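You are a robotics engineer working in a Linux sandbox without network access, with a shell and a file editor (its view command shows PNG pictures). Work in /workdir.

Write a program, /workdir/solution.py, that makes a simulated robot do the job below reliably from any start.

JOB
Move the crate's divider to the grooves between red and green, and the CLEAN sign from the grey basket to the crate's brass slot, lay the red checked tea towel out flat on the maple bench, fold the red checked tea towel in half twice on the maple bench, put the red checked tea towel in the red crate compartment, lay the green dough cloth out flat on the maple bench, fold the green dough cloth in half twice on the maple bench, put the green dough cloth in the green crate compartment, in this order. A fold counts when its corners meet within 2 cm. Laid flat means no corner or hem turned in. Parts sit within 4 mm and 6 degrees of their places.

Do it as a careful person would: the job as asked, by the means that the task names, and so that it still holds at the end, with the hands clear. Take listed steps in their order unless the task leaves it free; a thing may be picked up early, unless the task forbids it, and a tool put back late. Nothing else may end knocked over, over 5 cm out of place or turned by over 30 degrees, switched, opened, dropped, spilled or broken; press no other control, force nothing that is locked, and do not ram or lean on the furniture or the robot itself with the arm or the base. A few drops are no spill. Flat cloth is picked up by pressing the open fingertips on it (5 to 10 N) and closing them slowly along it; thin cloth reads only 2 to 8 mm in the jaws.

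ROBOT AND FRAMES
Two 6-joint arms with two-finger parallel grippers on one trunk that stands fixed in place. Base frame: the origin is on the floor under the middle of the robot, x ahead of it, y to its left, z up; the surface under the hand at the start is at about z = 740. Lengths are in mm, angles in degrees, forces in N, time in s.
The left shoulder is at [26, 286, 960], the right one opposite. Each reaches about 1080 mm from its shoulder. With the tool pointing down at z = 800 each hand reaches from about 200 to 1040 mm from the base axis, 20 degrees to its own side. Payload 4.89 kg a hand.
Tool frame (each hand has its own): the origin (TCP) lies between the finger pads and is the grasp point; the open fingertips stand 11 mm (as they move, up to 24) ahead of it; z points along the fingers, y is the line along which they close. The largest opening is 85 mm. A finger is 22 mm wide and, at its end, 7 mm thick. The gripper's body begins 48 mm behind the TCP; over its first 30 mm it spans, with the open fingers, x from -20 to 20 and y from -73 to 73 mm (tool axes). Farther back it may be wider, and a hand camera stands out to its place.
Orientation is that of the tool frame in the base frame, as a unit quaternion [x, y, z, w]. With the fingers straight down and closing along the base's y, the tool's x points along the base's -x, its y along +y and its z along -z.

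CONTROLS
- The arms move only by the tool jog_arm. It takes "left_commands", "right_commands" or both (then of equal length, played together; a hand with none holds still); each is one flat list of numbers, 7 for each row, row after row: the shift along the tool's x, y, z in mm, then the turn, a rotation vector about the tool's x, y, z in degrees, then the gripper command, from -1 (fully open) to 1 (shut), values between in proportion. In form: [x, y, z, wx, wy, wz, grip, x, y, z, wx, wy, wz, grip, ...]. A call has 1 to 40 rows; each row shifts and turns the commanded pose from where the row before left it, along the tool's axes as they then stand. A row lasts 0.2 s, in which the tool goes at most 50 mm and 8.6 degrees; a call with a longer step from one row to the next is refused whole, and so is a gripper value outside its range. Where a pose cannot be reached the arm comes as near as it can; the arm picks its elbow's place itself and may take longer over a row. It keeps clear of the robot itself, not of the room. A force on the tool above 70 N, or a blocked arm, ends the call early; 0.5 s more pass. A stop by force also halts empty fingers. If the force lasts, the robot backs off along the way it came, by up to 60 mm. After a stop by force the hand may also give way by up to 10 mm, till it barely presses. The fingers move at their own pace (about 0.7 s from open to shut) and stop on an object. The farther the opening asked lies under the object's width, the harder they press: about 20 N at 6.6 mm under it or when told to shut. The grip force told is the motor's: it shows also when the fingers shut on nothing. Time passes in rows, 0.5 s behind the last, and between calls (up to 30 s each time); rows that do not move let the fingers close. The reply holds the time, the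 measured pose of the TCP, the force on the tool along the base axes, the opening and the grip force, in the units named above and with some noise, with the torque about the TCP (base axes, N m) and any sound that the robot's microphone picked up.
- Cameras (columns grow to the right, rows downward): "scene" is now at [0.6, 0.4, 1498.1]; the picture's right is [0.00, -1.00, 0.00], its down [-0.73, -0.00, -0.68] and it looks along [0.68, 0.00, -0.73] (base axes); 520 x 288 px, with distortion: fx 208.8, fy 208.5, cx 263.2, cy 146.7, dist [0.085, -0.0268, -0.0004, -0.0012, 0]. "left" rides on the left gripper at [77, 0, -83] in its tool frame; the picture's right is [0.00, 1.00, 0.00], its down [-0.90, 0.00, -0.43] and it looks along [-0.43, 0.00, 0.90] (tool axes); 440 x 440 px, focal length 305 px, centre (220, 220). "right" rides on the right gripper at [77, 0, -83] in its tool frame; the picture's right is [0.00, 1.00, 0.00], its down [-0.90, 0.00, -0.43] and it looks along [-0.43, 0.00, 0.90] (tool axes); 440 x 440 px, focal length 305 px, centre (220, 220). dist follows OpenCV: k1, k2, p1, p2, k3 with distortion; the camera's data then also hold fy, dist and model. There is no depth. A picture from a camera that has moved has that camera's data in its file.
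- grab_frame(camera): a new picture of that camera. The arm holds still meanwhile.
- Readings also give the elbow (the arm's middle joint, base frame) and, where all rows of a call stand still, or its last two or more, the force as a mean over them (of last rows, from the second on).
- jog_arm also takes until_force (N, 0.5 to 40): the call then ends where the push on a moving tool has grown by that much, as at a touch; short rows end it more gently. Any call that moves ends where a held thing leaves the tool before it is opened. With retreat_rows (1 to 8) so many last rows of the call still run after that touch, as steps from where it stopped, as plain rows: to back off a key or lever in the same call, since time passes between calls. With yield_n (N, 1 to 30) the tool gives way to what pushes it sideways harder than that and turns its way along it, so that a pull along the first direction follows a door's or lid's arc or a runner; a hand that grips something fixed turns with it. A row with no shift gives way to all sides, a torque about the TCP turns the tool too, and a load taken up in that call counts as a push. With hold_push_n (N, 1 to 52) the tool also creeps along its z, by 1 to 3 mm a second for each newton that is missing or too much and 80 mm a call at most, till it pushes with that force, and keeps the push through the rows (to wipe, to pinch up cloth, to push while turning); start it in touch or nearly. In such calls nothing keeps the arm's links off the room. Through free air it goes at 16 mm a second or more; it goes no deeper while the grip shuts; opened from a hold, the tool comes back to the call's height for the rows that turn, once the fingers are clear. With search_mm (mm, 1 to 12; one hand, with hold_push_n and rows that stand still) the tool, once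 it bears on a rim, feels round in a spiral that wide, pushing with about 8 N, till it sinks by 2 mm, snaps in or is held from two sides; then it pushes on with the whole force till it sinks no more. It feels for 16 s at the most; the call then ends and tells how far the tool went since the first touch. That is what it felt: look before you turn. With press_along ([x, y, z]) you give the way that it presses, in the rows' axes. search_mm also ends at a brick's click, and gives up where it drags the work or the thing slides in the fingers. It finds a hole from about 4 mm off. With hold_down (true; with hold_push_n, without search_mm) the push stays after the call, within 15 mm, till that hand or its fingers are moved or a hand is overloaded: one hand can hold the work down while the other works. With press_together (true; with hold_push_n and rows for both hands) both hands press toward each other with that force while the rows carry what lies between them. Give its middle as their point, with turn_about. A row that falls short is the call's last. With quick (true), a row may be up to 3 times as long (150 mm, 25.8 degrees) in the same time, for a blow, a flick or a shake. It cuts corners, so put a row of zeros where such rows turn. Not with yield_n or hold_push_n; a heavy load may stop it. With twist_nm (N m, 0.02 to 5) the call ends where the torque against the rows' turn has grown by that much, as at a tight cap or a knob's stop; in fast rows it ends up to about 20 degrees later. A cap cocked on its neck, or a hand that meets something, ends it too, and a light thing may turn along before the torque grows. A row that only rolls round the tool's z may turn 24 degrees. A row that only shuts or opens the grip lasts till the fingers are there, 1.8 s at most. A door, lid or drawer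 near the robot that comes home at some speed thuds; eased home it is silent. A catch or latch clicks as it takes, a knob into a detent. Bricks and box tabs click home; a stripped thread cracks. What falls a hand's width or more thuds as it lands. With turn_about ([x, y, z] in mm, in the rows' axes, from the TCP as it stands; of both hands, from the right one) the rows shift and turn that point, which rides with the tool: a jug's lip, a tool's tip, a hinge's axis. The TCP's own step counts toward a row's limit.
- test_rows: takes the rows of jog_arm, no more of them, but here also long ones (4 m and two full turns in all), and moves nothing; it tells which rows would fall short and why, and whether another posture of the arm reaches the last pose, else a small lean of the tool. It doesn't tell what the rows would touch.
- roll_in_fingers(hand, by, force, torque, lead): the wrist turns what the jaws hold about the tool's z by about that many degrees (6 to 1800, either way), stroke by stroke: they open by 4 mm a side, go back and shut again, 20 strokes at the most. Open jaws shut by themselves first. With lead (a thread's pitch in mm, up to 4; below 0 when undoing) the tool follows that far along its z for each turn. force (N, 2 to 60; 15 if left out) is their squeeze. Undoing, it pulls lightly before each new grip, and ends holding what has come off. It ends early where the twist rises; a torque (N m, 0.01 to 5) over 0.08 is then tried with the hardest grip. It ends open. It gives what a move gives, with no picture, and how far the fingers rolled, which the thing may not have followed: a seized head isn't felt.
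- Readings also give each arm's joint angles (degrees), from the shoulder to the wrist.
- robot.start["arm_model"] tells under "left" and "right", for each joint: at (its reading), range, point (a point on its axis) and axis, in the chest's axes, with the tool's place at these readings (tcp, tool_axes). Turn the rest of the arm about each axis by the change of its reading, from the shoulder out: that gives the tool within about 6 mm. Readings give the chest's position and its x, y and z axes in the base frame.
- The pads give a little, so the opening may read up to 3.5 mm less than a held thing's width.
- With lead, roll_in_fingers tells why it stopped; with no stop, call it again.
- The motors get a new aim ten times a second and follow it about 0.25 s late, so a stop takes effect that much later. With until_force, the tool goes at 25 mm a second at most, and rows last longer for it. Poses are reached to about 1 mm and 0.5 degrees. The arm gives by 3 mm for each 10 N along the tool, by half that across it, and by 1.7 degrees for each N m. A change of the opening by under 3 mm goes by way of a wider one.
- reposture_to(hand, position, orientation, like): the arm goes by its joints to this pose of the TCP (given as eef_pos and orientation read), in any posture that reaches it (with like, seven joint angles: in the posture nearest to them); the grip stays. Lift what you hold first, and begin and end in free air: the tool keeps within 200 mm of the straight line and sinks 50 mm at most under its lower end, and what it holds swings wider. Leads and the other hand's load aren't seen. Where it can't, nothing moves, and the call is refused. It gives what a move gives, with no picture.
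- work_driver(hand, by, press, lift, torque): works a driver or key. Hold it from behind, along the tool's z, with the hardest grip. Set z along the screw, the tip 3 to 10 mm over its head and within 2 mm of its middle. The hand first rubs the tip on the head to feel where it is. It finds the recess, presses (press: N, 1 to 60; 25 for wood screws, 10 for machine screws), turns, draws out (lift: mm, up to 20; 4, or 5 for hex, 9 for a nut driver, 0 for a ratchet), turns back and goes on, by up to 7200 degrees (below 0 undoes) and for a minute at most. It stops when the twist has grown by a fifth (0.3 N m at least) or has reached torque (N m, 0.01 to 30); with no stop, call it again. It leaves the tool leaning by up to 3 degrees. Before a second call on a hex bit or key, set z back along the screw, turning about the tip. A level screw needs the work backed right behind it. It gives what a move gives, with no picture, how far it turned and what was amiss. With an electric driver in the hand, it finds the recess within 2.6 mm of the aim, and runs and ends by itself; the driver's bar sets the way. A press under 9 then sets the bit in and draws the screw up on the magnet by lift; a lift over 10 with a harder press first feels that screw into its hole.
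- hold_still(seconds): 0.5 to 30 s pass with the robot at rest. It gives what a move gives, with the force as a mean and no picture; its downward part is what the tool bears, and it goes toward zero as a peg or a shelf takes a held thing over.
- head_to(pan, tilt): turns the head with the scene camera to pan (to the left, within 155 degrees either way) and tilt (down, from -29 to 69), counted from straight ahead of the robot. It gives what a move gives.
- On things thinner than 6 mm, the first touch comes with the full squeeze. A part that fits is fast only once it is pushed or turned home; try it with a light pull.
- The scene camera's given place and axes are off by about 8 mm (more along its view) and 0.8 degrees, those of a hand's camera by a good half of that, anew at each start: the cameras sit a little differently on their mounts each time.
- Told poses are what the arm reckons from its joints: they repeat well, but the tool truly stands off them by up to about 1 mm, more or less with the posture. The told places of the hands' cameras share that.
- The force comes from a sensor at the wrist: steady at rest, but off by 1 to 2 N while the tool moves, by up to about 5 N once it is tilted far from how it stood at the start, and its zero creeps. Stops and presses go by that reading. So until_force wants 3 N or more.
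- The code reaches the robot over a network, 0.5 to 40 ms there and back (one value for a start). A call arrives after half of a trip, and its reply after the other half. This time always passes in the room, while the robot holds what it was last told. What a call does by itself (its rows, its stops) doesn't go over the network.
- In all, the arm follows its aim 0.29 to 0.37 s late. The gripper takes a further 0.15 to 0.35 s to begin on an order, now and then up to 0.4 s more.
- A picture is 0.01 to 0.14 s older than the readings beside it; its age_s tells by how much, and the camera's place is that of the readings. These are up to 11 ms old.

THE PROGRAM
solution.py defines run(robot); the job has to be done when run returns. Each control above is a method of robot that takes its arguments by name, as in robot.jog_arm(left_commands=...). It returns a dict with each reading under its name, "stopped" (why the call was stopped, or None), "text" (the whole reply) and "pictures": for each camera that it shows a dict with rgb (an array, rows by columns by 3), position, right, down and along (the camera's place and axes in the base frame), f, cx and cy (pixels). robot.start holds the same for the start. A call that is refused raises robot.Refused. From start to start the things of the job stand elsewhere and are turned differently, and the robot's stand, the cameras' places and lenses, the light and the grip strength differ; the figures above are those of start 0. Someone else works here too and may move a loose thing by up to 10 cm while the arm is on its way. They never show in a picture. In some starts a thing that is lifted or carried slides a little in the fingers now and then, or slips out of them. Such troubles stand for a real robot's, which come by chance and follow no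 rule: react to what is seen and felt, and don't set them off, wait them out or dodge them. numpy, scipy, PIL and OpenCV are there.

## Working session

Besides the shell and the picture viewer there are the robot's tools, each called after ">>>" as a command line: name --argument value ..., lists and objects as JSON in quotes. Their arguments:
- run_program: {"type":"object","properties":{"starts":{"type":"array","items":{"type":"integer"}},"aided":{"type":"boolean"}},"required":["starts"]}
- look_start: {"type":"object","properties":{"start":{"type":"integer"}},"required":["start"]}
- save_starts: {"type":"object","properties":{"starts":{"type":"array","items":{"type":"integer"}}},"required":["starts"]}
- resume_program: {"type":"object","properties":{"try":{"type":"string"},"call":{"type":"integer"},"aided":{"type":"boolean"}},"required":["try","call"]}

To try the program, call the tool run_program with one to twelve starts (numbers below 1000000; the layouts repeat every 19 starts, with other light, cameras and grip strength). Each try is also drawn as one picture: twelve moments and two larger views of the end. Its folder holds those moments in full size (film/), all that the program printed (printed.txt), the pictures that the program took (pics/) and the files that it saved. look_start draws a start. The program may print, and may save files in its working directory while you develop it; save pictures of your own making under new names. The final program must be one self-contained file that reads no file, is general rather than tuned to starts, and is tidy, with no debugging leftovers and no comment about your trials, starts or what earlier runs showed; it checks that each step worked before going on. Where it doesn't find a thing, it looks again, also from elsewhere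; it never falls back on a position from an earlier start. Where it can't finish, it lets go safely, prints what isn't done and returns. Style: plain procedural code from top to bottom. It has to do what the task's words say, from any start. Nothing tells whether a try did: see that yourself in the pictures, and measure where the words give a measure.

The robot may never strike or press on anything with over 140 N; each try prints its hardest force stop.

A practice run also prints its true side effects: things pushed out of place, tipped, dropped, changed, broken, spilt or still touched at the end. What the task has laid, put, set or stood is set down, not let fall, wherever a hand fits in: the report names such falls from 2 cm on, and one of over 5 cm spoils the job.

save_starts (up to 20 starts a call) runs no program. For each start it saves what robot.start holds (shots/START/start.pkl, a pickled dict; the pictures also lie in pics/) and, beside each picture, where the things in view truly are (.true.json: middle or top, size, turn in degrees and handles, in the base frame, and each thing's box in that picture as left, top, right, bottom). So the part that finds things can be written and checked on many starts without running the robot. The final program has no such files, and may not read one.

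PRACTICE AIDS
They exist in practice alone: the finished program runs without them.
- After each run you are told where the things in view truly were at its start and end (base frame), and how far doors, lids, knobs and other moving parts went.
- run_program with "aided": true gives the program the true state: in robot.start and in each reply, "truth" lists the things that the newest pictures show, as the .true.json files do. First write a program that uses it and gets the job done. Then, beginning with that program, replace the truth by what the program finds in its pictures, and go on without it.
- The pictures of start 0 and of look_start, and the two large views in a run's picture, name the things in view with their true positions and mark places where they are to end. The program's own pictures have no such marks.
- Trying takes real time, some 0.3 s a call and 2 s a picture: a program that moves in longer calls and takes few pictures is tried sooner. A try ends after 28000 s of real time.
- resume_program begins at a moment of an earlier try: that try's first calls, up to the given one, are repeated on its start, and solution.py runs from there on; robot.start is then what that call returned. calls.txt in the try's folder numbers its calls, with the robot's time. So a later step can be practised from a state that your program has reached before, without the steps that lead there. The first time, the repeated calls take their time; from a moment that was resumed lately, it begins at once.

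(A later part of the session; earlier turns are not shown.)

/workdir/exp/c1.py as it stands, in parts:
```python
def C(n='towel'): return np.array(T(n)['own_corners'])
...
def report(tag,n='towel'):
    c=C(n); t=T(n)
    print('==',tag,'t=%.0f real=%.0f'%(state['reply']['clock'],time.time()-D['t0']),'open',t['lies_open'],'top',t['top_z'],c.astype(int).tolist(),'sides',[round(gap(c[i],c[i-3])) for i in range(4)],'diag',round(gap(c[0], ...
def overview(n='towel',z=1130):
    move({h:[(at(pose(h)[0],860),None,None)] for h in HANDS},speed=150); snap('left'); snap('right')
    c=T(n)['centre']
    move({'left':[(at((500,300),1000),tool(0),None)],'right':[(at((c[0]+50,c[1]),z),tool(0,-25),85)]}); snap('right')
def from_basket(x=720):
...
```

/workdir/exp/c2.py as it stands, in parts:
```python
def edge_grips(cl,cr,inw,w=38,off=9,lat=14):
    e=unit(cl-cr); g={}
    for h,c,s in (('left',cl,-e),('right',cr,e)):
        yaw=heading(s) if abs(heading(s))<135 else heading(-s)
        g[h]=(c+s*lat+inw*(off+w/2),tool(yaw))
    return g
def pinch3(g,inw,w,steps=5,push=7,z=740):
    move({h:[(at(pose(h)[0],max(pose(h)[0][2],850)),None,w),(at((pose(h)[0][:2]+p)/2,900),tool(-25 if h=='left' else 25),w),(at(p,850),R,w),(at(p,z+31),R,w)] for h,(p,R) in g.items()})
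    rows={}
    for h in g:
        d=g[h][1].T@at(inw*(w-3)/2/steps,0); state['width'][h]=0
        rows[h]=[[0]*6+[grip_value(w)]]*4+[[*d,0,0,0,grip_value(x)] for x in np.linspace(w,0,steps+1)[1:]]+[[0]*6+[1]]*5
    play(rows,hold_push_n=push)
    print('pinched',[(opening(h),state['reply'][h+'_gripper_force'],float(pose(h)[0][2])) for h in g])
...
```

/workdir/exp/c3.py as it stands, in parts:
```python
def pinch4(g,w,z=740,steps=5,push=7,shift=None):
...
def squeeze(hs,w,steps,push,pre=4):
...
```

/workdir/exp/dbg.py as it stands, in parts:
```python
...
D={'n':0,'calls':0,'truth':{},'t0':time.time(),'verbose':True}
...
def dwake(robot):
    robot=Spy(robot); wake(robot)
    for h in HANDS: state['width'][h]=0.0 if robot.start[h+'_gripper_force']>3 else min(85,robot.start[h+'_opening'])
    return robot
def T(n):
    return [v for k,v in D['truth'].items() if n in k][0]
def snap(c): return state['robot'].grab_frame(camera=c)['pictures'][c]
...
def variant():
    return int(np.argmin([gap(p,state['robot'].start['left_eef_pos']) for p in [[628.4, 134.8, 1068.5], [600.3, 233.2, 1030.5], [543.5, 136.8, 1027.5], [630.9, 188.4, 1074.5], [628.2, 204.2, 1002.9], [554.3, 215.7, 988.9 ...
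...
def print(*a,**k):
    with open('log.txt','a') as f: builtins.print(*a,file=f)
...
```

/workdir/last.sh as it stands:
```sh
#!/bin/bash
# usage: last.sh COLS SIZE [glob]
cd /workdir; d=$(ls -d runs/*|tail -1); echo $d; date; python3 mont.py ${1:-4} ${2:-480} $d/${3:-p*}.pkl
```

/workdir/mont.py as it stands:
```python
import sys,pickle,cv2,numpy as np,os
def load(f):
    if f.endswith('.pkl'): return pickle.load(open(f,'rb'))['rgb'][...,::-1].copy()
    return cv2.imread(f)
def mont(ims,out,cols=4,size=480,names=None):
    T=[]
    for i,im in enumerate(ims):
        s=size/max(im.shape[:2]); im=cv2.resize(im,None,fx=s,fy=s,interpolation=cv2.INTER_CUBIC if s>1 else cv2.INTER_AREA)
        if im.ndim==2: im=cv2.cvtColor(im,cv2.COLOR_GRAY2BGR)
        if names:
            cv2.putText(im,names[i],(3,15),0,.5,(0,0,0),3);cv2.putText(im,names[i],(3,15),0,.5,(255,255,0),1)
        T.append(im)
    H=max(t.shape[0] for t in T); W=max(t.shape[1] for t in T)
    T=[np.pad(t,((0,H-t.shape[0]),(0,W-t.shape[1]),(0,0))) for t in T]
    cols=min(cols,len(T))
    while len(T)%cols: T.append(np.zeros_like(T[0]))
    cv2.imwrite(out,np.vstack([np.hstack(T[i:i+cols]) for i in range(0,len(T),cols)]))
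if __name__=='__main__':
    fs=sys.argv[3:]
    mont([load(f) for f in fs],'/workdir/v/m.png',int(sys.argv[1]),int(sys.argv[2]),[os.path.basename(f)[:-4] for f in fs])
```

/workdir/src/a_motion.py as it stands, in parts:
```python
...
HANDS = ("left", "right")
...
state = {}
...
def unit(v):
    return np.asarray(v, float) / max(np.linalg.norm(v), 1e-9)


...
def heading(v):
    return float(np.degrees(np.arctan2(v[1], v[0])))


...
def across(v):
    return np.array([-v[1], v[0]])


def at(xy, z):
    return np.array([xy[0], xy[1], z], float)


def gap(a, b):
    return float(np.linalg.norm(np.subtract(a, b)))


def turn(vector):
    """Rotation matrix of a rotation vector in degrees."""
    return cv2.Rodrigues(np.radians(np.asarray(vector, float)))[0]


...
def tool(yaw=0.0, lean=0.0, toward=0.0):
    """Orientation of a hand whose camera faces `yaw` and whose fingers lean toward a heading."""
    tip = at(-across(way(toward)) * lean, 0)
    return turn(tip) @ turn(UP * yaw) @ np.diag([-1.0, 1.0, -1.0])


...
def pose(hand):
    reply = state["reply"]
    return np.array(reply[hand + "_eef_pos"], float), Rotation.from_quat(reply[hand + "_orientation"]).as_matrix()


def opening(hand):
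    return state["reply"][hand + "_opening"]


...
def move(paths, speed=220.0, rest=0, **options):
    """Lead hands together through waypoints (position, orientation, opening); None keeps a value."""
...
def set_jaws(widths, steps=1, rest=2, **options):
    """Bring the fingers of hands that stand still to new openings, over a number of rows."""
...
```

```bash
cd /workdir
cat > exp/e10.py <<'EOF'
def lay_study(g,lay,L,paths,fn):
    def P(*pts):
        out={}
        for h,(p,R0) in g.items():
            out[h]=[]
            for s,zz,*tl in pts:
                R=turn(at(across(lay)*(tl[0] if tl else 0),0))@R0
                out[h].append((at(p+lay*(s-L*.9),740+zz)-R[:,2]*24,R,None))
        return out
    move(P((L*.9,L*.6),(L*.5,L+10)),speed=130)
    for name,sp,pts in paths:
        move(P((0,L+5)),speed=150,rest=2)
        move(P(*pts),speed=sp,rest=1); snap('left'); print('##',name,sp,fn(C()),T('towel')['top_z'],[opening(h) for h in g])
def run(robot):
    robot=dwake(robot); D['verbose']=False
    snap('right')
    c=C()[:,:2]; a=(c[1]+c[2])/2; b=(c[0]+c[3])/2; e=unit(b-a); lay=across(e); L=209
    g={'left':(a+e*14,tool(heading(e))),'right':(b-e*14,tool(heading(e)))}; pinch4(g,38)
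    paths=[('old',120,[(25,L-30),(L-10,30),(L+20,14)]),
      ('shallow',120,[(60,L-30),(110,L-70),(L+60,30),(L+80,14)]),
      ('shallow',220,[(60,L-30),(110,L-70),(L+60,30),(L+80,14)]),
      ('dragmid',120,[(25,L-30),(60,L-70),(120,L-70),(L+60,30),(L+80,14)]),
      ('updown',120,[(25,L-30),(70,L-80),(80,L-45),(L+60,30),(L+80,14)]),
      ('dragend',120,[(25,L-30),(L-10,30),(L+20,14),(L+90,14)]),
      ('low',120,[(25,L-30),(L-10,30),(L+20,6),(L+60,6)]),
      ('line',120,[(L+80,14)])]
    lay_study(g,lay,L,paths,lambda c:(c[3]-c[0],c[2]-c[1]))
    set_jaws({h:45 for h in g},rest=1); overview(z=1030); report('fold1')
    c=C()[:,:2]; a=c.mean(0); e=across(unit(c[0]+c[3]-c[1]-c[2])); lay=across(e); b=a+e*205; L=150
    g={'left':(b-e*14,tool(heading(-e))),'right':(a+e*16,tool(heading(e)))}; pinch4(g,54,z=742,steps=8); snap('left'); report('pinched')
    paths=[('old',120,[(25,L-40),(L-10,30),(L+20,18)]),
      ('shallow',120,[(60,L-40),(110,L-70),(L+60,30),(L+80,18)]),
      ('updown',120,[(25,L-40),(70,L-80),(80,L-55),(L+60,30),(L+80,18)]),
      ('line',120,[(L+80,18)]),
      ('tilt',120,[(0,L+5,30),(L+80,18,30)]),('line',120,[(L+80,18)])]
    lay_study(g,lay,L,paths,lambda c:(c-c[1]).astype(int).tolist())
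    set_jaws({h:55 for h in g},rest=1); overview(z=1030); report('fold2')
EOF
cat src/a_motion.py exp/dbg.py exp/c1.py exp/c2.py exp/c3.py exp/e10.py > solution.py
```

```text
(no output)
```

>>> resume_program --try "009_start171" --call 26 --aided true

```text
start 171: the program ran to its end; ended at 197 s after 62 calls; force stops 0; side effects: none; picture: runs/013_start171/film.png
truly, at the start (base frame, mm): linen crate middle [734.0, -473.0, 765.0], turned 109.0 degrees; crate divider middle [576.0, -529.0, 779.0], turned 109.0 degrees; clean sign middle [436.0, 290.0, 781.0], turned -86.0 degrees; red checked tea towel middle [717.0, 308.0, 759.0], its own corners [[808.0, 423.0, 746.0], [613.0, 412.0, 768.0], [653.0, 195.0, 747.0], [811.0, 207.0, 749.0]], 32% lying open; maple bench top [810.0, -10.0, 740.0], turned 90.0 degrees; red crate compartment top [641.0, -506.0, 746.0], turned 109.0 degrees; green dough cloth middle [545.0, 298.0, 758.0], its own corners [[617.0, 385.0, 767.0], [445.0, 386.0, 753.0], [459.0, 193.0, 745.0], [645.0, 208.0, 745.0]], 45% lying open; green crate compartment top [828.0, -440.0, 746.0], turned 109.0 degrees; grey wash basket middle [629.0, 302.0, 767.0], turned -86.0 degrees
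truly, at the end (base frame, mm): linen crate middle [734.0, -473.0, 765.0], turned 109.0 degrees; crate divider middle [576.0, -529.0, 779.0], turned 109.0 degrees; clean sign middle [436.0, 290.0, 781.0], turned -86.0 degrees; red checked tea towel middle [623.0, -8.0, 747.0], its own corners [[764.0, 31.0, 741.0], [633.0, -15.0, 741.0], [667.0, -146.0, 742.0], [683.0, -135.0, 742.0]], 35% lying open; maple bench top [810.0, -10.0, 740.0], turned 90.0 degrees; green dough cloth middle [547.0, 298.0, 758.0], its own corners [[639.0, 390.0, 745.0], [445.0, 386.0, 753.0], [459.0, 193.0, 745.0], [656.0, 210.0, 745.0]], 49% lying open; grey wash basket middle [629.0, 302.0, 767.0], turned -86.0 degrees
```

```bash
cd /workdir && cat runs/013_start171/log.txt && ./last.sh 8 200
```

```text
pinched [(2.3, 44.4, 764.9), (2.3, 43.4, 765.4)]
## old 120 (array([-6., -9.,  2.]), array([ -4., -10.,   4.])) 769.0 [2.3, 2.3]
## shallow 120 (array([-3., -5.,  3.]), array([ -1., -12.,   5.])) 767.0 [2.3, 2.3]
## shallow 220 (array([-4., -7.,  3.]), array([ -4., -11.,   5.])) 769.0 [2.3, 2.3]
## dragmid 120 (array([-5., -3.,  3.]), array([-4., -6.,  4.])) 768.0 [2.3, 2.3]
## updown 120 (array([-5., -3.,  3.]), array([-5., -4.,  5.])) 769.0 [2.3, 2.3]
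## dragend 120 (array([-5., -3.,  3.]), array([-5., -7.,  5.])) 768.0 [2.3, 2.3]
## low 120 (array([-6., -1.,  3.]), array([-5., -5.,  5.])) 761.0 [2.3, 2.3]
## line 120 (array([-5., -9.,  3.]), array([-6., -8.,  6.])) 768.0 [2.3, 2.3]
== fold1 t=136 real=190 open 0.52 top 756.0 [[799, -135, 741], [502, -138, 742], [496, -145, 748], [794, -144, 744]] sides [297, 11, 298, 11] diag 303 292
pinched [(8.0, 19.9, 765.7), (2.1, 43.6, 766.3)]
== pinched t=150 real=215 open 0.46 top 762.0 [[784, -135, 741], [521, -139, 742], [518, -147, 748], [777, -144, 744]] sides [263, 10, 259, 12] diag 266 256
## old 120 [[116, -13, 0], [0, 0, 0], [56, -113, 0], [73, -99, 0]] 783.0 [4.8, 2.1]
## shallow 120 [[134, 36, 0], [0, 0, 0], [33, -127, 0], [51, -114, 1]] 775.0 [4.8, 2.1]
## updown 120 [[136, 35, 0], [0, 0, 0], [37, -131, 1], [56, -117, 0]] 775.0 [4.8, 2.1]
## line 120 [[133, 46, 0], [0, 0, 0], [32, -135, 1], [49, -123, 0]] 774.0 [4.8, 2.1]
## tilt 120 [[134, 43, 0], [0, 0, 0], [36, -135, 1], [48, -121, 2]] 773.0 [4.8, 2.1]
## line 120 [[131, 46, 0], [0, 0, 0], [34, -132, 1], [51, -120, 1]] 773.0 [4.8, 2.1]
== fold2 t=197 real=362 open 0.35 top 771.0 [[764, 31, 741], [633, -15, 741], [667, -146, 742], [683, -135, 742]] sides [139, 135, 19, 185] diag 202 130
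runs/013_start171
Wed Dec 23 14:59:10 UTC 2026
```

View /workdir/v/m.png

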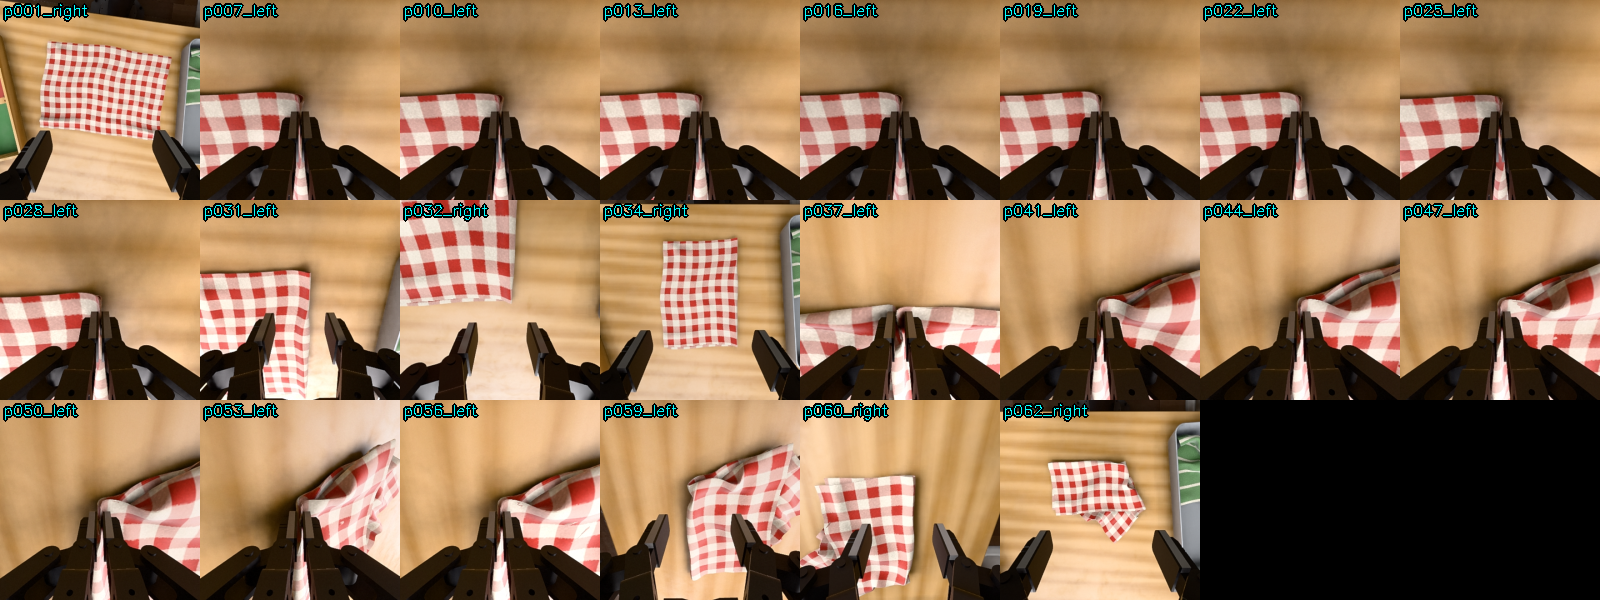

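```bash
cd /workdir
cat >> exp/c3.py <<'EOF'
def path(g,lay,s0,*pts):
    return {h:[(at(p+lay*(s0+s),740+zz)-R[:,2]*24,R,None) for s,zz in pts] for h,(p,R) in g.items()}
def flat_and_fold1():
    from_basket(730)
    c=C()[:,:2]; inw=across(unit(c[0]-c[3])); g=edge_grips(c[0],c[3],inw); pinch3(g,inw,38)
    d=gap(g['left'][0],g['right'][0])/2
    def both(*pts): return {h:[(at((x,-55+s*d),z),tool(-90*s),None) for x,z in pts] for h,s in (('left',1),('right',-1))}
    move(both((560,950),(470,1070)),speed=180)
    move(both((480,1020),(720,810),(755,795),(750,772)),speed=150)
    set_jaws({h:60 for h in HANDS},rest=0); overview(z=1080); report('flat')
    c=C()[:,:2]; a=(c[1]+c[2])/2; b=(c[0]+c[3])/2; e=unit(b-a); lay=across(e); L=209
    g={'left':(a+e*14,tool(heading(e))),'right':(b-e*14,tool(heading(e)))}; pinch4(g,38)
    move(path(g,lay,-.9*L,(L*.9,L*.6),(L*.5,L+10),(0,L+5)),speed=150,rest=2)
    move(path(g,lay,-.9*L,(25,L-30),(70,L-80),(80,L-45),(L+20,30),(L+40,14),(L+85,12)),speed=130)
    set_jaws({h:45 for h in g},rest=1); overview(z=1030); report('fold1')
EOF
cat > exp/e11.py <<'EOF'
def run(robot):
    robot=dwake(robot); v=variant(); w=[62,72,85][v%3]; ins=[18,30][v//3%2]; steps=[6,16][v//6]
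    flat_and_fold1(); print('##',w,ins,steps)
    c=C()[:,:2]; a=c.mean(0); e=across(unit(c[0]+c[3]-c[1]-c[2])); lay=across(e); b=a+e*203; L=150
    g={'left':(b-e*(ins-4),tool(heading(e))),'right':(a+e*ins,tool(heading(-e)))}
    move({h:[(at((pose(h)[0][:2]+q)/2,900),tool(0),w),(at(q,850),R,w),(at(q,773-(w-38)*.25),R,w)] for h,(q,R) in g.items()})
    squeeze(HANDS,w,steps,8); snap('left'); snap('right'); report('pinched'); print('##',[(opening(h),state['reply'][h+'_gripper_force']) for h in g])
    move(path(g,lay,0,(0,50)),speed=100); snap('left'); snap('right')
    move(path(g,lay,-.9*L,(L*.9,L*.6),(L*.5,L+10),(0,L)),speed=130,rest=2); snap('left'); snap('right'); report('hang'); print('##',[(opening(h),state['reply'][h+'_gripper_force']) for h in g])
    move(path(g,lay,-.9*L,(25,L-45),(60,L-85),(70,L-60),(L+10,30),(L+30,18),(L+70,16)),speed=130); snap('left'); snap('right'); report('held')
    set_jaws({h:60 for h in g},rest=1); overview(z=980); report('fold2')
EOF
cat src/a_motion.py exp/dbg.py exp/c1.py exp/c2.py exp/c3.py exp/e11.py > solution.py
```

```text
(no output)
```

>>> run_program --starts '[0,19,38,57,76,95,114,133,152,171,190,209]' --aided true

```text
start 0: the program ran to its end; ended at 114 s after 56 calls; force stops 1, the hardest at 72 N; side effects: none; picture: runs/014_start0/film.png
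truly, at the start (base frame, mm): linen crate middle [734.0, -473.0, 765.0], turned 109.0 degrees; crate divider middle [576.0, -529.0, 779.0], turned 109.0 degrees; clean sign middle [436.0, 289.0, 781.0], turned -86.0 degrees; red checked tea towel middle [717.0, 308.0, 759.0], its own corners [[808.0, 422.0, 746.0], [613.0, 412.0, 768.0], [653.0, 195.0, 747.0], [811.0, 207.0, 749.0]], 32% lying open; maple bench top [810.0, -10.0, 740.0], turned 90.0 degrees; red crate compartment top [641.0, -506.0, 746.0], turned 109.0 degrees; green dough cloth middle [545.0, 298.0, 758.0], its own corners [[617.0, 385.0, 767.0], [445.0, 386.0, 753.0], [459.0, 193.0, 745.0], [645.0, 208.0, 745.0]], 45% lying open; green crate compartment top [827.0, -440.0, 746.0], turned 109.0 degrees; grey wash basket middle [629.0, 302.0, 767.0], turned -86.0 degrees
truly, at the end (base frame, mm): linen crate middle [734.0, -473.0, 765.0], turned 109.0 degrees; crate divider middle [576.0, -529.0, 779.0], turned 109.0 degrees; clean sign middle [436.0, 289.0, 781.0], turned -86.0 degrees; red checked tea towel middle [645.0, 13.0, 756.0], its own corners [[772.0, -5.0, 741.0], [607.0, 2.0, 741.0], [597.0, -1.0, 746.0], [767.0, -13.0, 744.0]], 24% lying open; maple bench top [810.0, -10.0, 740.0], turned 90.0 degrees; red crate compartment top [641.0, -506.0, 746.0], turned 109.0 degrees; green dough cloth middle [547.0, 297.0, 758.0], its own corners [[640.0, 389.0, 745.0], [445.0, 386.0, 753.0], [460.0, 193.0, 745.0], [656.0, 210.0, 745.0]], 49% lying open; grey wash basket middle [629.0, 302.0, 767.0], turned -86.0 degrees

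start 19: the program ran to its end; ended at 95 s after 54 calls; force stops 0; side effects: none; picture: runs/014_start19/film.png
truly, at the start (base frame, mm): linen crate middle [734.0, -473.0, 765.0], turned 109.0 degrees; crate divider middle [576.0, -529.0, 779.0], turned 109.0 degrees; clean sign middle [436.0, 289.0, 781.0], turned -86.0 degrees; red checked tea towel middle [717.0, 308.0, 759.0], its own corners [[808.0, 422.0, 746.0], [613.0, 412.0, 768.0], [653.0, 195.0, 747.0], [811.0, 207.0, 749.0]], 32% lying open; maple bench top [810.0, -10.0, 740.0], turned 90.0 degrees; red crate compartment top [641.0, -506.0, 746.0], turned 109.0 degrees; green dough cloth middle [545.0, 298.0, 758.0], its own corners [[617.0, 385.0, 767.0], [445.0, 386.0, 753.0], [459.0, 193.0, 745.0], [645.0, 208.0, 745.0]], 45% lying open; green crate compartment top [827.0, -440.0, 746.0], turned 109.0 degrees; grey wash basket middle [629.0, 302.0, 767.0], turned -86.0 degrees
truly, at the end (base frame, mm): linen crate middle [734.0, -473.0, 765.0], turned 109.0 degrees; clean sign middle [436.0, 289.0, 781.0], turned -86.0 degrees; red checked tea towel middle [570.0, -92.0, 769.0], its own corners [[625.0, -36.0, 741.0], [572.0, -127.0, 741.0], [477.0, -136.0, 743.0], [606.0, -225.0, 742.0]], 22% lying open; maple bench top [810.0, -10.0, 740.0], turned 90.0 degrees; green dough cloth middle [547.0, 298.0, 758.0], its own corners [[638.0, 391.0, 745.0], [445.0, 386.0, 753.0], [459.0, 193.0, 745.0], [655.0, 212.0, 745.0]], 49% lying open; grey wash basket middle [629.0, 302.0, 767.0], turned -86.0 degrees

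start 38: the program ran to its end; ended at 113 s after 55 calls; force stops 0; side effects: none; picture: runs/014_start38/film.png
truly, at the start (base frame, mm): linen crate middle [734.0, -473.0, 765.0], turned 109.0 degrees; crate divider middle [576.0, -529.0, 779.0], turned 109.0 degrees; clean sign middle [436.0, 289.0, 781.0], turned -86.0 degrees; red checked tea towel middle [717.0, 308.0, 759.0], its own corners [[808.0, 422.0, 746.0], [613.0, 412.0, 768.0], [653.0, 195.0, 747.0], [811.0, 207.0, 749.0]], 32% lying open; maple bench top [810.0, -10.0, 740.0], turned 90.0 degrees; red crate compartment top [641.0, -506.0, 746.0], turned 109.0 degrees; green dough cloth middle [545.0, 298.0, 758.0], its own corners [[617.0, 385.0, 767.0], [445.0, 386.0, 753.0], [459.0, 193.0, 745.0], [645.0, 208.0, 745.0]], 45% lying open; grey wash basket middle [629.0, 302.0, 767.0], turned -86.0 degrees
truly, at the end (base frame, mm): linen crate middle [734.0, -473.0, 765.0], turned 109.0 degrees; crate divider middle [576.0, -529.0, 779.0], turned 109.0 degrees; clean sign middle [436.0, 289.0, 781.0], turned -86.0 degrees; red checked tea towel middle [619.0, -14.0, 748.0], its own corners [[758.0, 12.0, 741.0], [744.0, -24.0, 741.0], [678.0, -130.0, 741.0], [684.0, -131.0, 741.0]], 34% lying open; maple bench top [810.0, -10.0, 740.0], turned 90.0 degrees; green dough cloth middle [547.0, 297.0, 758.0], its own corners [[638.0, 390.0, 745.0], [445.0, 386.0, 753.0], [460.0, 193.0, 745.0], [656.0, 210.0, 745.0]], 49% lying open; grey wash basket middle [629.0, 302.0, 767.0], turned -86.0 degrees

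start 57: the program ran to its end; ended at 130 s after 55 calls; force stops 1, the hardest at 73 N; side effects: none; picture: runs/014_start57/film.png
truly, at the start (base frame, mm): linen crate middle [734.0, -473.0, 765.0], turned 109.0 degrees; crate divider middle [576.0, -529.0, 779.0], turned 109.0 degrees; clean sign middle [436.0, 289.0, 781.0], turned -86.0 degrees; red checked tea towel middle [717.0, 308.0, 759.0], its own corners [[808.0, 422.0, 746.0], [613.0, 412.0, 768.0], [653.0, 195.0, 747.0], [811.0, 207.0, 749.0]], 32% lying open; maple bench top [810.0, -10.0, 740.0], turned 90.0 degrees; red crate compartment top [641.0, -506.0, 746.0], turned 109.0 degrees; green dough cloth middle [545.0, 298.0, 758.0], its own corners [[617.0, 385.0, 767.0], [445.0, 386.0, 753.0], [459.0, 193.0, 745.0], [645.0, 208.0, 745.0]], 45% lying open; green crate compartment top [827.0, -440.0, 746.0], turned 109.0 degrees; grey wash basket middle [629.0, 302.0, 767.0], turned -86.0 degrees
truly, at the end (base frame, mm): linen crate middle [734.0, -473.0, 765.0], turned 109.0 degrees; crate divider middle [576.0, -529.0, 779.0], turned 109.0 degrees; clean sign middle [436.0, 289.0, 781.0], turned -86.0 degrees; red checked tea towel middle [624.0, 13.0, 762.0], its own corners [[737.0, -56.0, 741.0], [580.0, 8.0, 743.0], [585.0, 8.0, 747.0], [714.0, -42.0, 745.0]], 20% lying open; maple bench top [810.0, -10.0, 740.0], turned 90.0 degrees; green dough cloth middle [548.0, 297.0, 758.0], its own corners [[643.0, 389.0, 745.0], [445.0, 386.0, 753.0], [460.0, 193.0, 745.0], [656.0, 209.0, 745.0]], 49% lying open; grey wash basket middle [629.0, 302.0, 767.0], turned -86.0 degrees

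start 76: the program ran to its end; ended at 107 s after 57 calls; force stops 1, the hardest at 75 N; side effects: none; picture: runs/014_start76/film.png
truly, at the start (base frame, mm): linen crate middle [734.0, -473.0, 765.0], turned 109.0 degrees; crate divider middle [576.0, -529.0, 779.0], turned 109.0 degrees; clean sign middle [436.0, 289.0, 781.0], turned -86.0 degrees; red checked tea towel middle [717.0, 308.0, 759.0], its own corners [[808.0, 422.0, 746.0], [613.0, 412.0, 768.0], [653.0, 195.0, 747.0], [811.0, 207.0, 749.0]], 32% lying open; maple bench top [810.0, -10.0, 740.0], turned 90.0 degrees; red crate compartment top [641.0, -506.0, 746.0], turned 109.0 degrees; green dough cloth middle [545.0, 298.0, 758.0], its own corners [[617.0, 385.0, 767.0], [445.0, 386.0, 753.0], [459.0, 193.0, 745.0], [645.0, 208.0, 745.0]], 45% lying open; green crate compartment top [827.0, -440.0, 746.0], turned 109.0 degrees; grey wash basket middle [629.0, 302.0, 767.0], turned -86.0 degrees
truly, at the end (base frame, mm): linen crate middle [734.0, -473.0, 765.0], turned 109.0 degrees; clean sign middle [436.0, 289.0, 781.0], turned -86.0 degrees; red checked tea towel middle [612.0, -35.0, 746.0], its own corners [[687.0, -137.0, 742.0], [714.0, -98.0, 741.0], [689.0, -118.0, 741.0], [673.0, -139.0, 744.0]], 27% lying open; maple bench top [810.0, -10.0, 740.0], turned 90.0 degrees; green dough cloth middle [547.0, 297.0, 758.0], its own corners [[638.0, 390.0, 745.0], [445.0, 386.0, 753.0], [460.0, 193.0, 745.0], [656.0, 210.0, 745.0]], 49% lying open; grey wash basket middle [629.0, 302.0, 767.0], turned -86.0 degrees

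start 95: the program ran to its end; ended at 113 s after 55 calls; force stops 1, the hardest at 71 N; side effects: none; picture: runs/014_start95/film.png
truly, at the start (base frame, mm): linen crate middle [734.0, -473.0, 765.0], turned 109.0 degrees; crate divider middle [576.0, -529.0, 779.0], turned 109.0 degrees; clean sign middle [436.0, 290.0, 781.0], turned -86.0 degrees; red checked tea towel middle [717.0, 308.0, 759.0], its own corners [[808.0, 423.0, 746.0], [613.0, 412.0, 768.0], [653.0, 195.0, 747.0], [811.0, 207.0, 749.0]], 32% lying open; maple bench top [810.0, -10.0, 740.0], turned 90.0 degrees; red crate compartment top [641.0, -506.0, 746.0], turned 109.0 degrees; green dough cloth middle [545.0, 298.0, 758.0], its own corners [[617.0, 385.0, 767.0], [445.0, 386.0, 753.0], [459.0, 193.0, 745.0], [645.0, 208.0, 745.0]], 45% lying open; green crate compartment top [828.0, -440.0, 746.0], turned 109.0 degrees; grey wash basket middle [629.0, 302.0, 767.0], turned -86.0 degrees
truly, at the end (base frame, mm): linen crate middle [734.0, -473.0, 765.0], turned 109.0 degrees; clean sign middle [436.0, 290.0, 781.0], turned -86.0 degrees; red checked tea towel middle [612.0, -33.0, 749.0], its own corners [[684.0, -138.0, 741.0], [623.0, -92.0, 741.0], [624.0, -124.0, 741.0], [673.0, -140.0, 742.0]], 25% lying open; maple bench top [810.0, -10.0, 740.0], turned 90.0 degrees; green dough cloth middle [547.0, 298.0, 758.0], its own corners [[634.0, 391.0, 745.0], [445.0, 386.0, 753.0], [459.0, 193.0, 745.0], [657.0, 211.0, 745.0]], 49% lying open; grey wash basket middle [629.0, 302.0, 767.0], turned -86.0 degrees

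start 114: the program ran to its end; ended at 122 s after 55 calls; force stops 0; side effects: none; picture: runs/014_start114/film.png
truly, at the start (base frame, mm): linen crate middle [734.0, -473.0, 765.0], turned 109.0 degrees; crate divider middle [576.0, -529.0, 779.0], turned 109.0 degrees; clean sign middle [436.0, 290.0, 781.0], turned -86.0 degrees; red checked tea towel middle [717.0, 308.0, 759.0], its own corners [[808.0, 423.0, 746.0], [613.0, 412.0, 768.0], [653.0, 195.0, 747.0], [811.0, 207.0, 749.0]], 32% lying open; maple bench top [810.0, -10.0, 740.0], turned 90.0 degrees; red crate compartment top [641.0, -506.0, 746.0], turned 109.0 degrees; green dough cloth middle [545.0, 298.0, 758.0], its own corners [[617.0, 385.0, 767.0], [445.0, 386.0, 753.0], [459.0, 193.0, 745.0], [645.0, 208.0, 745.0]], 45% lying open; green crate compartment top [828.0, -440.0, 746.0], turned 109.0 degrees; grey wash basket middle [629.0, 302.0, 767.0], turned -86.0 degrees
truly, at the end (base frame, mm): linen crate middle [734.0, -473.0, 765.0], turned 109.0 degrees; crate divider middle [576.0, -529.0, 779.0], turned 109.0 degrees; clean sign middle [436.0, 290.0, 781.0], turned -86.0 degrees; red checked tea towel middle [672.0, -15.0, 757.0], its own corners [[735.0, -116.0, 741.0], [588.0, -78.0, 745.0], [626.0, -123.0, 754.0], [724.0, -132.0, 744.0]], 23% lying open; maple bench top [810.0, -10.0, 740.0], turned 90.0 degrees; red crate compartment top [641.0, -506.0, 746.0], turned 109.0 degrees; green dough cloth middle [548.0, 298.0, 758.0], its own corners [[641.0, 391.0, 745.0], [445.0, 386.0, 753.0], [459.0, 193.0, 745.0], [656.0, 210.0, 745.0]], 49% lying open; grey wash basket middle [629.0, 302.0, 767.0], turned -86.0 degrees

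start 133: the program ran to its end; ended at 114 s after 57 calls; force stops 0; side effects: none; picture: runs/014_start133/film.png
truly, at the start (base frame, mm): linen crate middle [734.0, -473.0, 765.0], turned 109.0 degrees; crate divider middle [576.0, -529.0, 779.0], turned 109.0 degrees; clean sign middle [436.0, 289.0, 781.0], turned -86.0 degrees; red checked tea towel middle [717.0, 308.0, 759.0], its own corners [[808.0, 422.0, 746.0], [613.0, 412.0, 768.0], [653.0, 195.0, 747.0], [811.0, 207.0, 749.0]], 32% lying open; maple bench top [810.0, -10.0, 740.0], turned 90.0 degrees; red crate compartment top [641.0, -506.0, 746.0], turned 109.0 degrees; green dough cloth middle [545.0, 298.0, 758.0], its own corners [[617.0, 385.0, 767.0], [445.0, 386.0, 753.0], [459.0, 193.0, 745.0], [645.0, 208.0, 745.0]], 45% lying open; green crate compartment top [827.0, -440.0, 746.0], turned 109.0 degrees; grey wash basket middle [629.0, 302.0, 767.0], turned -86.0 degrees
truly, at the end (base frame, mm): linen crate middle [734.0, -473.0, 765.0], turned 109.0 degrees; crate divider middle [576.0, -529.0, 779.0], turned 109.0 degrees; clean sign middle [436.0, 289.0, 781.0], turned -86.0 degrees; red checked tea towel middle [620.0, -12.0, 753.0], its own corners [[735.0, 22.0, 741.0], [684.0, -26.0, 741.0], [688.0, -125.0, 741.0], [691.0, -133.0, 743.0]], 29% lying open; maple bench top [810.0, -10.0, 740.0], turned 90.0 degrees; green dough cloth middle [547.0, 297.0, 758.0], its own corners [[640.0, 389.0, 745.0], [445.0, 386.0, 753.0], [460.0, 193.0, 745.0], [656.0, 211.0, 745.0]], 49% lying open; grey wash basket middle [629.0, 302.0, 767.0], turned -86.0 degrees

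start 152: the program ran to its end; ended at 111 s after 56 calls; force stops 0; side effects: none; picture: runs/014_start152/film.png
truly, at the start (base frame, mm): linen crate middle [734.0, -473.0, 765.0], turned 109.0 degrees; crate divider middle [576.0, -529.0, 779.0], turned 109.0 degrees; clean sign middle [436.0, 289.0, 781.0], turned -86.0 degrees; red checked tea towel middle [717.0, 308.0, 759.0], its own corners [[808.0, 422.0, 746.0], [613.0, 412.0, 768.0], [653.0, 195.0, 747.0], [811.0, 207.0, 749.0]], 32% lying open; maple bench top [810.0, -10.0, 740.0], turned 90.0 degrees; red crate compartment top [641.0, -506.0, 746.0], turned 109.0 degrees; green dough cloth middle [545.0, 298.0, 758.0], its own corners [[617.0, 385.0, 767.0], [445.0, 386.0, 753.0], [459.0, 193.0, 745.0], [645.0, 208.0, 745.0]], 45% lying open; green crate compartment top [827.0, -440.0, 746.0], turned 109.0 degrees; grey wash basket middle [629.0, 302.0, 767.0], turned -86.0 degrees
truly, at the end (base frame, mm): linen crate middle [734.0, -473.0, 765.0], turned 109.0 degrees; clean sign middle [436.0, 289.0, 781.0], turned -86.0 degrees; red checked tea towel middle [602.0, -48.0, 745.0], its own corners [[691.0, -136.0, 741.0], [686.0, -128.0, 741.0], [674.0, -144.0, 741.0], [681.0, -149.0, 743.0]], 28% lying open; maple bench top [810.0, -10.0, 740.0], turned 90.0 degrees; green dough cloth middle [548.0, 298.0, 758.0], its own corners [[642.0, 391.0, 745.0], [445.0, 386.0, 753.0], [460.0, 193.0, 745.0], [657.0, 210.0, 745.0]], 50% lying open; grey wash basket middle [629.0, 302.0, 767.0], turned -86.0 degrees

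start 171: the program ran to its end; ended at 107 s after 55 calls; force stops 1, the hardest at 74 N; side effects: none; picture: runs/014_start171/film.png
truly, at the start (base frame, mm): linen crate middle [734.0, -473.0, 765.0], turned 109.0 degrees; crate divider middle [576.0, -529.0, 779.0], turned 109.0 degrees; clean sign middle [436.0, 290.0, 781.0], turned -86.0 degrees; red checked tea towel middle [717.0, 308.0, 759.0], its own corners [[808.0, 423.0, 746.0], [613.0, 412.0, 768.0], [653.0, 195.0, 747.0], [811.0, 207.0, 749.0]], 32% lying open; maple bench top [810.0, -10.0, 740.0], turned 90.0 degrees; red crate compartment top [641.0, -506.0, 746.0], turned 109.0 degrees; green dough cloth middle [545.0, 298.0, 758.0], its own corners [[617.0, 385.0, 767.0], [445.0, 386.0, 753.0], [459.0, 193.0, 745.0], [645.0, 208.0, 745.0]], 45% lying open; green crate compartment top [828.0, -440.0, 746.0], turned 109.0 degrees; grey wash basket middle [629.0, 302.0, 767.0], turned -86.0 degrees
truly, at the end (base frame, mm): linen crate middle [734.0, -473.0, 765.0], turned 109.0 degrees; crate divider middle [576.0, -529.0, 779.0], turned 109.0 degrees; clean sign middle [436.0, 290.0, 781.0], turned -86.0 degrees; red checked tea towel middle [623.0, -2.0, 750.0], its own corners [[712.0, -15.0, 741.0], [667.0, -41.0, 741.0], [694.0, -109.0, 741.0], [706.0, -117.0, 741.0]], 31% lying open; maple bench top [810.0, -10.0, 740.0], turned 90.0 degrees; green dough cloth middle [547.0, 298.0, 758.0], its own corners [[639.0, 390.0, 745.0], [445.0, 386.0, 753.0], [459.0, 193.0, 745.0], [656.0, 210.0, 745.0]], 49% lying open; grey wash basket middle [629.0, 302.0, 767.0], turned -86.0 degrees

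start 190: the program ran to its end; ended at 107 s after 55 calls; force stops 1, the hardest at 72 N; side effects: none; picture: runs/014_start190/film.png
truly, at the start (base frame, mm): linen crate middle [734.0, -473.0, 765.0], turned 109.0 degrees; crate divider middle [576.0, -529.0, 779.0], turned 109.0 degrees; clean sign middle [436.0, 290.0, 781.0], turned -86.0 degrees; red checked tea towel middle [717.0, 308.0, 759.0], its own corners [[808.0, 423.0, 746.0], [613.0, 412.0, 768.0], [653.0, 195.0, 747.0], [811.0, 207.0, 749.0]], 32% lying open; maple bench top [810.0, -10.0, 740.0], turned 90.0 degrees; red crate compartment top [641.0, -506.0, 746.0], turned 109.0 degrees; green dough cloth middle [545.0, 298.0, 758.0], its own corners [[617.0, 385.0, 767.0], [445.0, 386.0, 753.0], [459.0, 193.0, 745.0], [645.0, 208.0, 745.0]], 45% lying open; green crate compartment top [828.0, -440.0, 746.0], turned 109.0 degrees; grey wash basket middle [629.0, 302.0, 767.0], turned -86.0 degrees
truly, at the end (base frame, mm): linen crate middle [734.0, -473.0, 765.0], turned 109.0 degrees; clean sign middle [436.0, 290.0, 781.0], turned -86.0 degrees; red checked tea towel middle [605.0, -32.0, 747.0], its own corners [[692.0, -128.0, 741.0], [659.0, -94.0, 741.0], [661.0, -113.0, 741.0], [674.0, -141.0, 741.0]], 28% lying open; maple bench top [810.0, -10.0, 740.0], turned 90.0 degrees; green dough cloth middle [548.0, 297.0, 757.0], its own corners [[642.0, 390.0, 745.0], [445.0, 386.0, 753.0], [459.0, 192.0, 745.0], [660.0, 209.0, 745.0]], 50% lying open; grey wash basket middle [629.0, 302.0, 767.0], turned -86.0 degrees

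start 209: the program ran to its end; ended at 141 s after 59 calls; force stops 1, the hardest at 72 N; side effects: none; picture: runs/014_start209/film.png
truly, at the start (base frame, mm): linen crate middle [734.0, -473.0, 765.0], turned 109.0 degrees; crate divider middle [576.0, -529.0, 779.0], turned 109.0 degrees; clean sign middle [436.0, 289.0, 781.0], turned -86.0 degrees; red checked tea towel middle [717.0, 308.0, 759.0], its own corners [[808.0, 422.0, 746.0], [613.0, 412.0, 768.0], [653.0, 195.0, 747.0], [811.0, 207.0, 749.0]], 32% lying open; maple bench top [810.0, -10.0, 740.0], turned 90.0 degrees; red crate compartment top [641.0, -506.0, 746.0], turned 109.0 degrees; green dough cloth middle [545.0, 298.0, 758.0], its own corners [[617.0, 385.0, 767.0], [445.0, 386.0, 753.0], [459.0, 193.0, 745.0], [645.0, 208.0, 745.0]], 45% lying open; green crate compartment top [827.0, -440.0, 746.0], turned 109.0 degrees; grey wash basket middle [629.0, 302.0, 767.0], turned -86.0 degrees
truly, at the end (base frame, mm): linen crate middle [734.0, -473.0, 765.0], turned 109.0 degrees; crate divider middle [576.0, -529.0, 779.0], turned 109.0 degrees; clean sign middle [436.0, 289.0, 781.0], turned -86.0 degrees; red checked tea towel middle [606.0, -107.0, 758.0], its own corners [[542.0, -125.0, 746.0], [499.0, -76.0, 741.0], [559.0, -61.0, 745.0], [661.0, -82.0, 742.0]], 18% lying open; maple bench top [810.0, -10.0, 740.0], turned 90.0 degrees; green dough cloth middle [549.0, 291.0, 758.0], its own corners [[673.0, 307.0, 745.0], [445.0, 386.0, 754.0], [460.0, 193.0, 745.0], [656.0, 196.0, 745.0]], 51% lying open; green crate compartment top [827.0, -440.0, 746.0], turned 109.0 degrees; grey wash basket middle [629.0, 302.0, 767.0], turned -86.0 degrees
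```

```bash
cd /workdir; F=""; for s in 0 19 38 57 76 95 114 133 152 171 190 209; do echo S$s $(grep -h -E "^##" runs/014_start$s/log.txt); grep -h -E "^== (fold1|pinched|held|fold2) t" runs/014_start$s/log.txt | sed -E 's/t=.*open/open/; /fold2/!s/\[\[.*\]\]//' ; F="$F $(ls runs/014_start$s/p*right.pkl | tail -5 | sed -n '1p;5p')"; done; python3 mont.py 8 200 $F
```

```text
S0 ## 62 18 6 ## [(3.6, 19.5), (0.0, 16.1)] ## [(3.6, 20.2), (0.0, 16.3)]
== fold1 open 0.53 top 757.0  sides [299, 10, 295, 9] diag 303 291
== pinched open 0.47 top 769.0  sides [297, 11, 295, 10] diag 303 289
== held open 0.24 top 779.0  sides [160, 10, 164, 10] diag 169 155
== fold2 open 0.24 top 780.0 [[772, -5, 741], [607, 2, 741], [597, -1, 746], [767, -13, 744]] sides [165, 12, 170, 10] diag 175 161
S19 ## 72 18 6 ## [(0.0, 21.8), (6.8, 23.0)] ## [(0.0, 21.9), (4.8, 17.5)]
== fold1 open 0.44 top 775.0  sides [249, 45, 283, 249] diag 278 239
== pinched open 0.33 top 777.0  sides [218, 35, 226, 220] diag 239 192
== held open 0.19 top 868.0  sides [118, 53, 124, 186] diag 150 93
== fold2 open 0.22 top 835.0 [[625, -36, 741], [572, -127, 741], [477, -136, 743], [606, -225, 742]] sides [105, 95, 157, 190] diag 179 104
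S38 ## 85 18 6 ## [(9.6, 19.3), (11.2, 21.9)] ## [(4.0, 21.6), (11.2, 22.0)]
== fold1 open 0.52 top 757.0  sides [299, 10, 295, 9] diag 302 292
== pinched open 0.42 top 772.0  sides [253, 13, 238, 16] diag 251 240
== held open 0.3 top 785.0  sides [39, 123, 6, 159] diag 162 120
== fold2 open 0.34 top 775.0 [[758, 12, 741], [744, -24, 741], [678, -130, 741], [684, -131, 741]] sides [39, 125, 6, 161] diag 163 123
S57 ## 62 30 6 ## [(6.8, 28.1), (1.6, 0.0)] ## [(3.2, 15.1), (0.0, 29.7)]
== fold1 open 0.52 top 756.0  sides [297, 9, 293, 6] diag 298 292
== pinched open 0.44 top 773.0  sides [279, 8, 272, 7] diag 278 273
== held open 0.19 top 798.0  sides [171, 3, 148, 27] diag 174 145
== fold2 open 0.2 top 808.0 [[737, -56, 741], [580, 8, 743], [585, 8, 747], [714, -42, 745]] sides [170, 6, 138, 27] diag 165 143
S76 ## 72 30 6 ## [(12.9, 19.7), (3.7, 22.1)] ## [(11.5, 17.5), (3.7, 21.5)]
== fold1 open 0.53 top 756.0  sides [297, 11, 293, 11] diag 303 288
== pinched open 0.43 top 767.0  sides [265, 13, 251, 14] diag 264 252
== held open 0.24 top 778.0  sides [48, 32, 25, 13] diag 19 57
== fold2 open 0.27 top 770.0 [[687, -137, 742], [714, -98, 741], [689, -118, 741], [673, -139, 744]] sides [47, 32, 27, 14] diag 19 58
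S95 ## 85 30 6 ## [(7.3, 35.1), (3.2, 41.6)] ## [(5.7, 28.0), (3.2, 42.1)]
== fold1 open 0.52 top 756.0  sides [300, 17, 292, 5] diag 295 297
== pinched open 0.42 top 771.0  sides [260, 25, 240, 7] diag 246 254
== held open 0.21 top 786.0  sides [74, 32, 50, 12] diag 62 67
== fold2 open 0.25 top 769.0 [[684, -138, 741], [623, -92, 741], [624, -124, 741], [673, -140, 742]] sides [76, 32, 52, 11] diag 62 69
S114 ## 62 18 16 ## [(3.8, 22.2), (8.4, 35.8)] ## [(3.8, 21.1), (8.0, 35.1)]
== fold1 open 0.52 top 757.0  sides [297, 10, 295, 8] diag 302 290
== pinched open 0.44 top 767.0  sides [269, 11, 258, 11] diag 267 260
== held open 0.22 top 866.0  sides [148, 60, 95, 27] diag 109 143
== fold2 open 0.23 top 798.0 [[735, -116, 741], [588, -78, 745], [626, -123, 754], [724, -132, 744]] sides [152, 60, 99, 20] diag 110 146
S133 ## 72 18 16 ## [(4.3, 7.5), (10.5, 37.8)] ## [(3.5, 5.0), (10.0, 38.0)]
== fold1 open 0.53 top 755.0  sides [296, 11, 293, 11] diag 302 288
== pinched open 0.44 top 766.0  sides [260, 10, 255, 13] diag 265 250
== held open 0.26 top 788.0  sides [71, 97, 8, 157] diag 152 105
== fold2 open 0.29 top 786.0 [[735, 22, 741], [684, -26, 741], [688, -125, 741], [691, -133, 743]] sides [70, 99, 9, 161] diag 154 107
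S152 ## 85 18 16 ## [(5.8, 3.3), (5.0, 22.6)] ## [(5.0, 2.5), (5.0, 22.8)]
== fold1 open 0.52 top 757.0  sides [298, 8, 294, 8] diag 301 291
== pinched open 0.41 top 774.0  sides [236, 11, 221, 15] diag 234 224
== held open 0.22 top 783.0  sides [9, 20, 9, 17] diag 19 22
== fold2 open 0.28 top 767.0 [[691, -136, 741], [686, -128, 741], [674, -144, 741], [681, -149, 743]] sides [9, 20, 9, 17] diag 19 22
S171 ## 62 30 16 ## [(3.6, 10.5), (2.1, 44.2)] ## [(3.6, 11.0), (1.7, 43.7)]
== fold1 open 0.52 top 756.0  sides [297, 9, 294, 9] diag 300 291
== pinched open 0.45 top 769.0  sides [284, 21, 263, 10] diag 271 276
== held open 0.28 top 779.0  sides [51, 73, 15, 100] diag 95 85
== fold2 open 0.31 top 773.0 [[712, -15, 741], [667, -41, 741], [694, -109, 741], [706, -117, 741]] sides [52, 73, 14, 102] diag 96 85
S190 ## 72 30 16 ## [(4.0, 8.2), (10.4, 28.9)] ## [(3.6, 6.7), (10.0, 28.4)]
== fold1 open 0.52 top 761.0  sides [298, 12, 293, 13] diag 303 288
== pinched open 0.43 top 776.0  sides [259, 10, 253, 14] diag 263 249
== held open 0.25 top 784.0  sides [46, 19, 31, 23] diag 32 50
== fold2 open 0.28 top 768.0 [[692, -128, 741], [659, -94, 741], [661, -113, 741], [674, -141, 741]] sides [47, 19, 31, 22] diag 34 49
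S209 ## 85 30 16 ## [(0.0, 23.7), (6.5, 23.3)] ## [(13.5, 1.2), (5.7, 21.2)]
== fold1 open 0.28 top 794.0  sides [50, 147, 220, 142] diag 108 160
== pinched open 0.26 top 784.0  sides [43, 126, 200, 99] diag 120 135
== held open 0.16 top 801.0  sides [43, 53, 103, 122] diag 60 145
== fold2 open 0.18 top 799.0 [[542, -125, 746], [499, -76, 741], [559, -61, 745], [661, -82, 742]] sides [65, 62, 104, 127] diag 66 162
```

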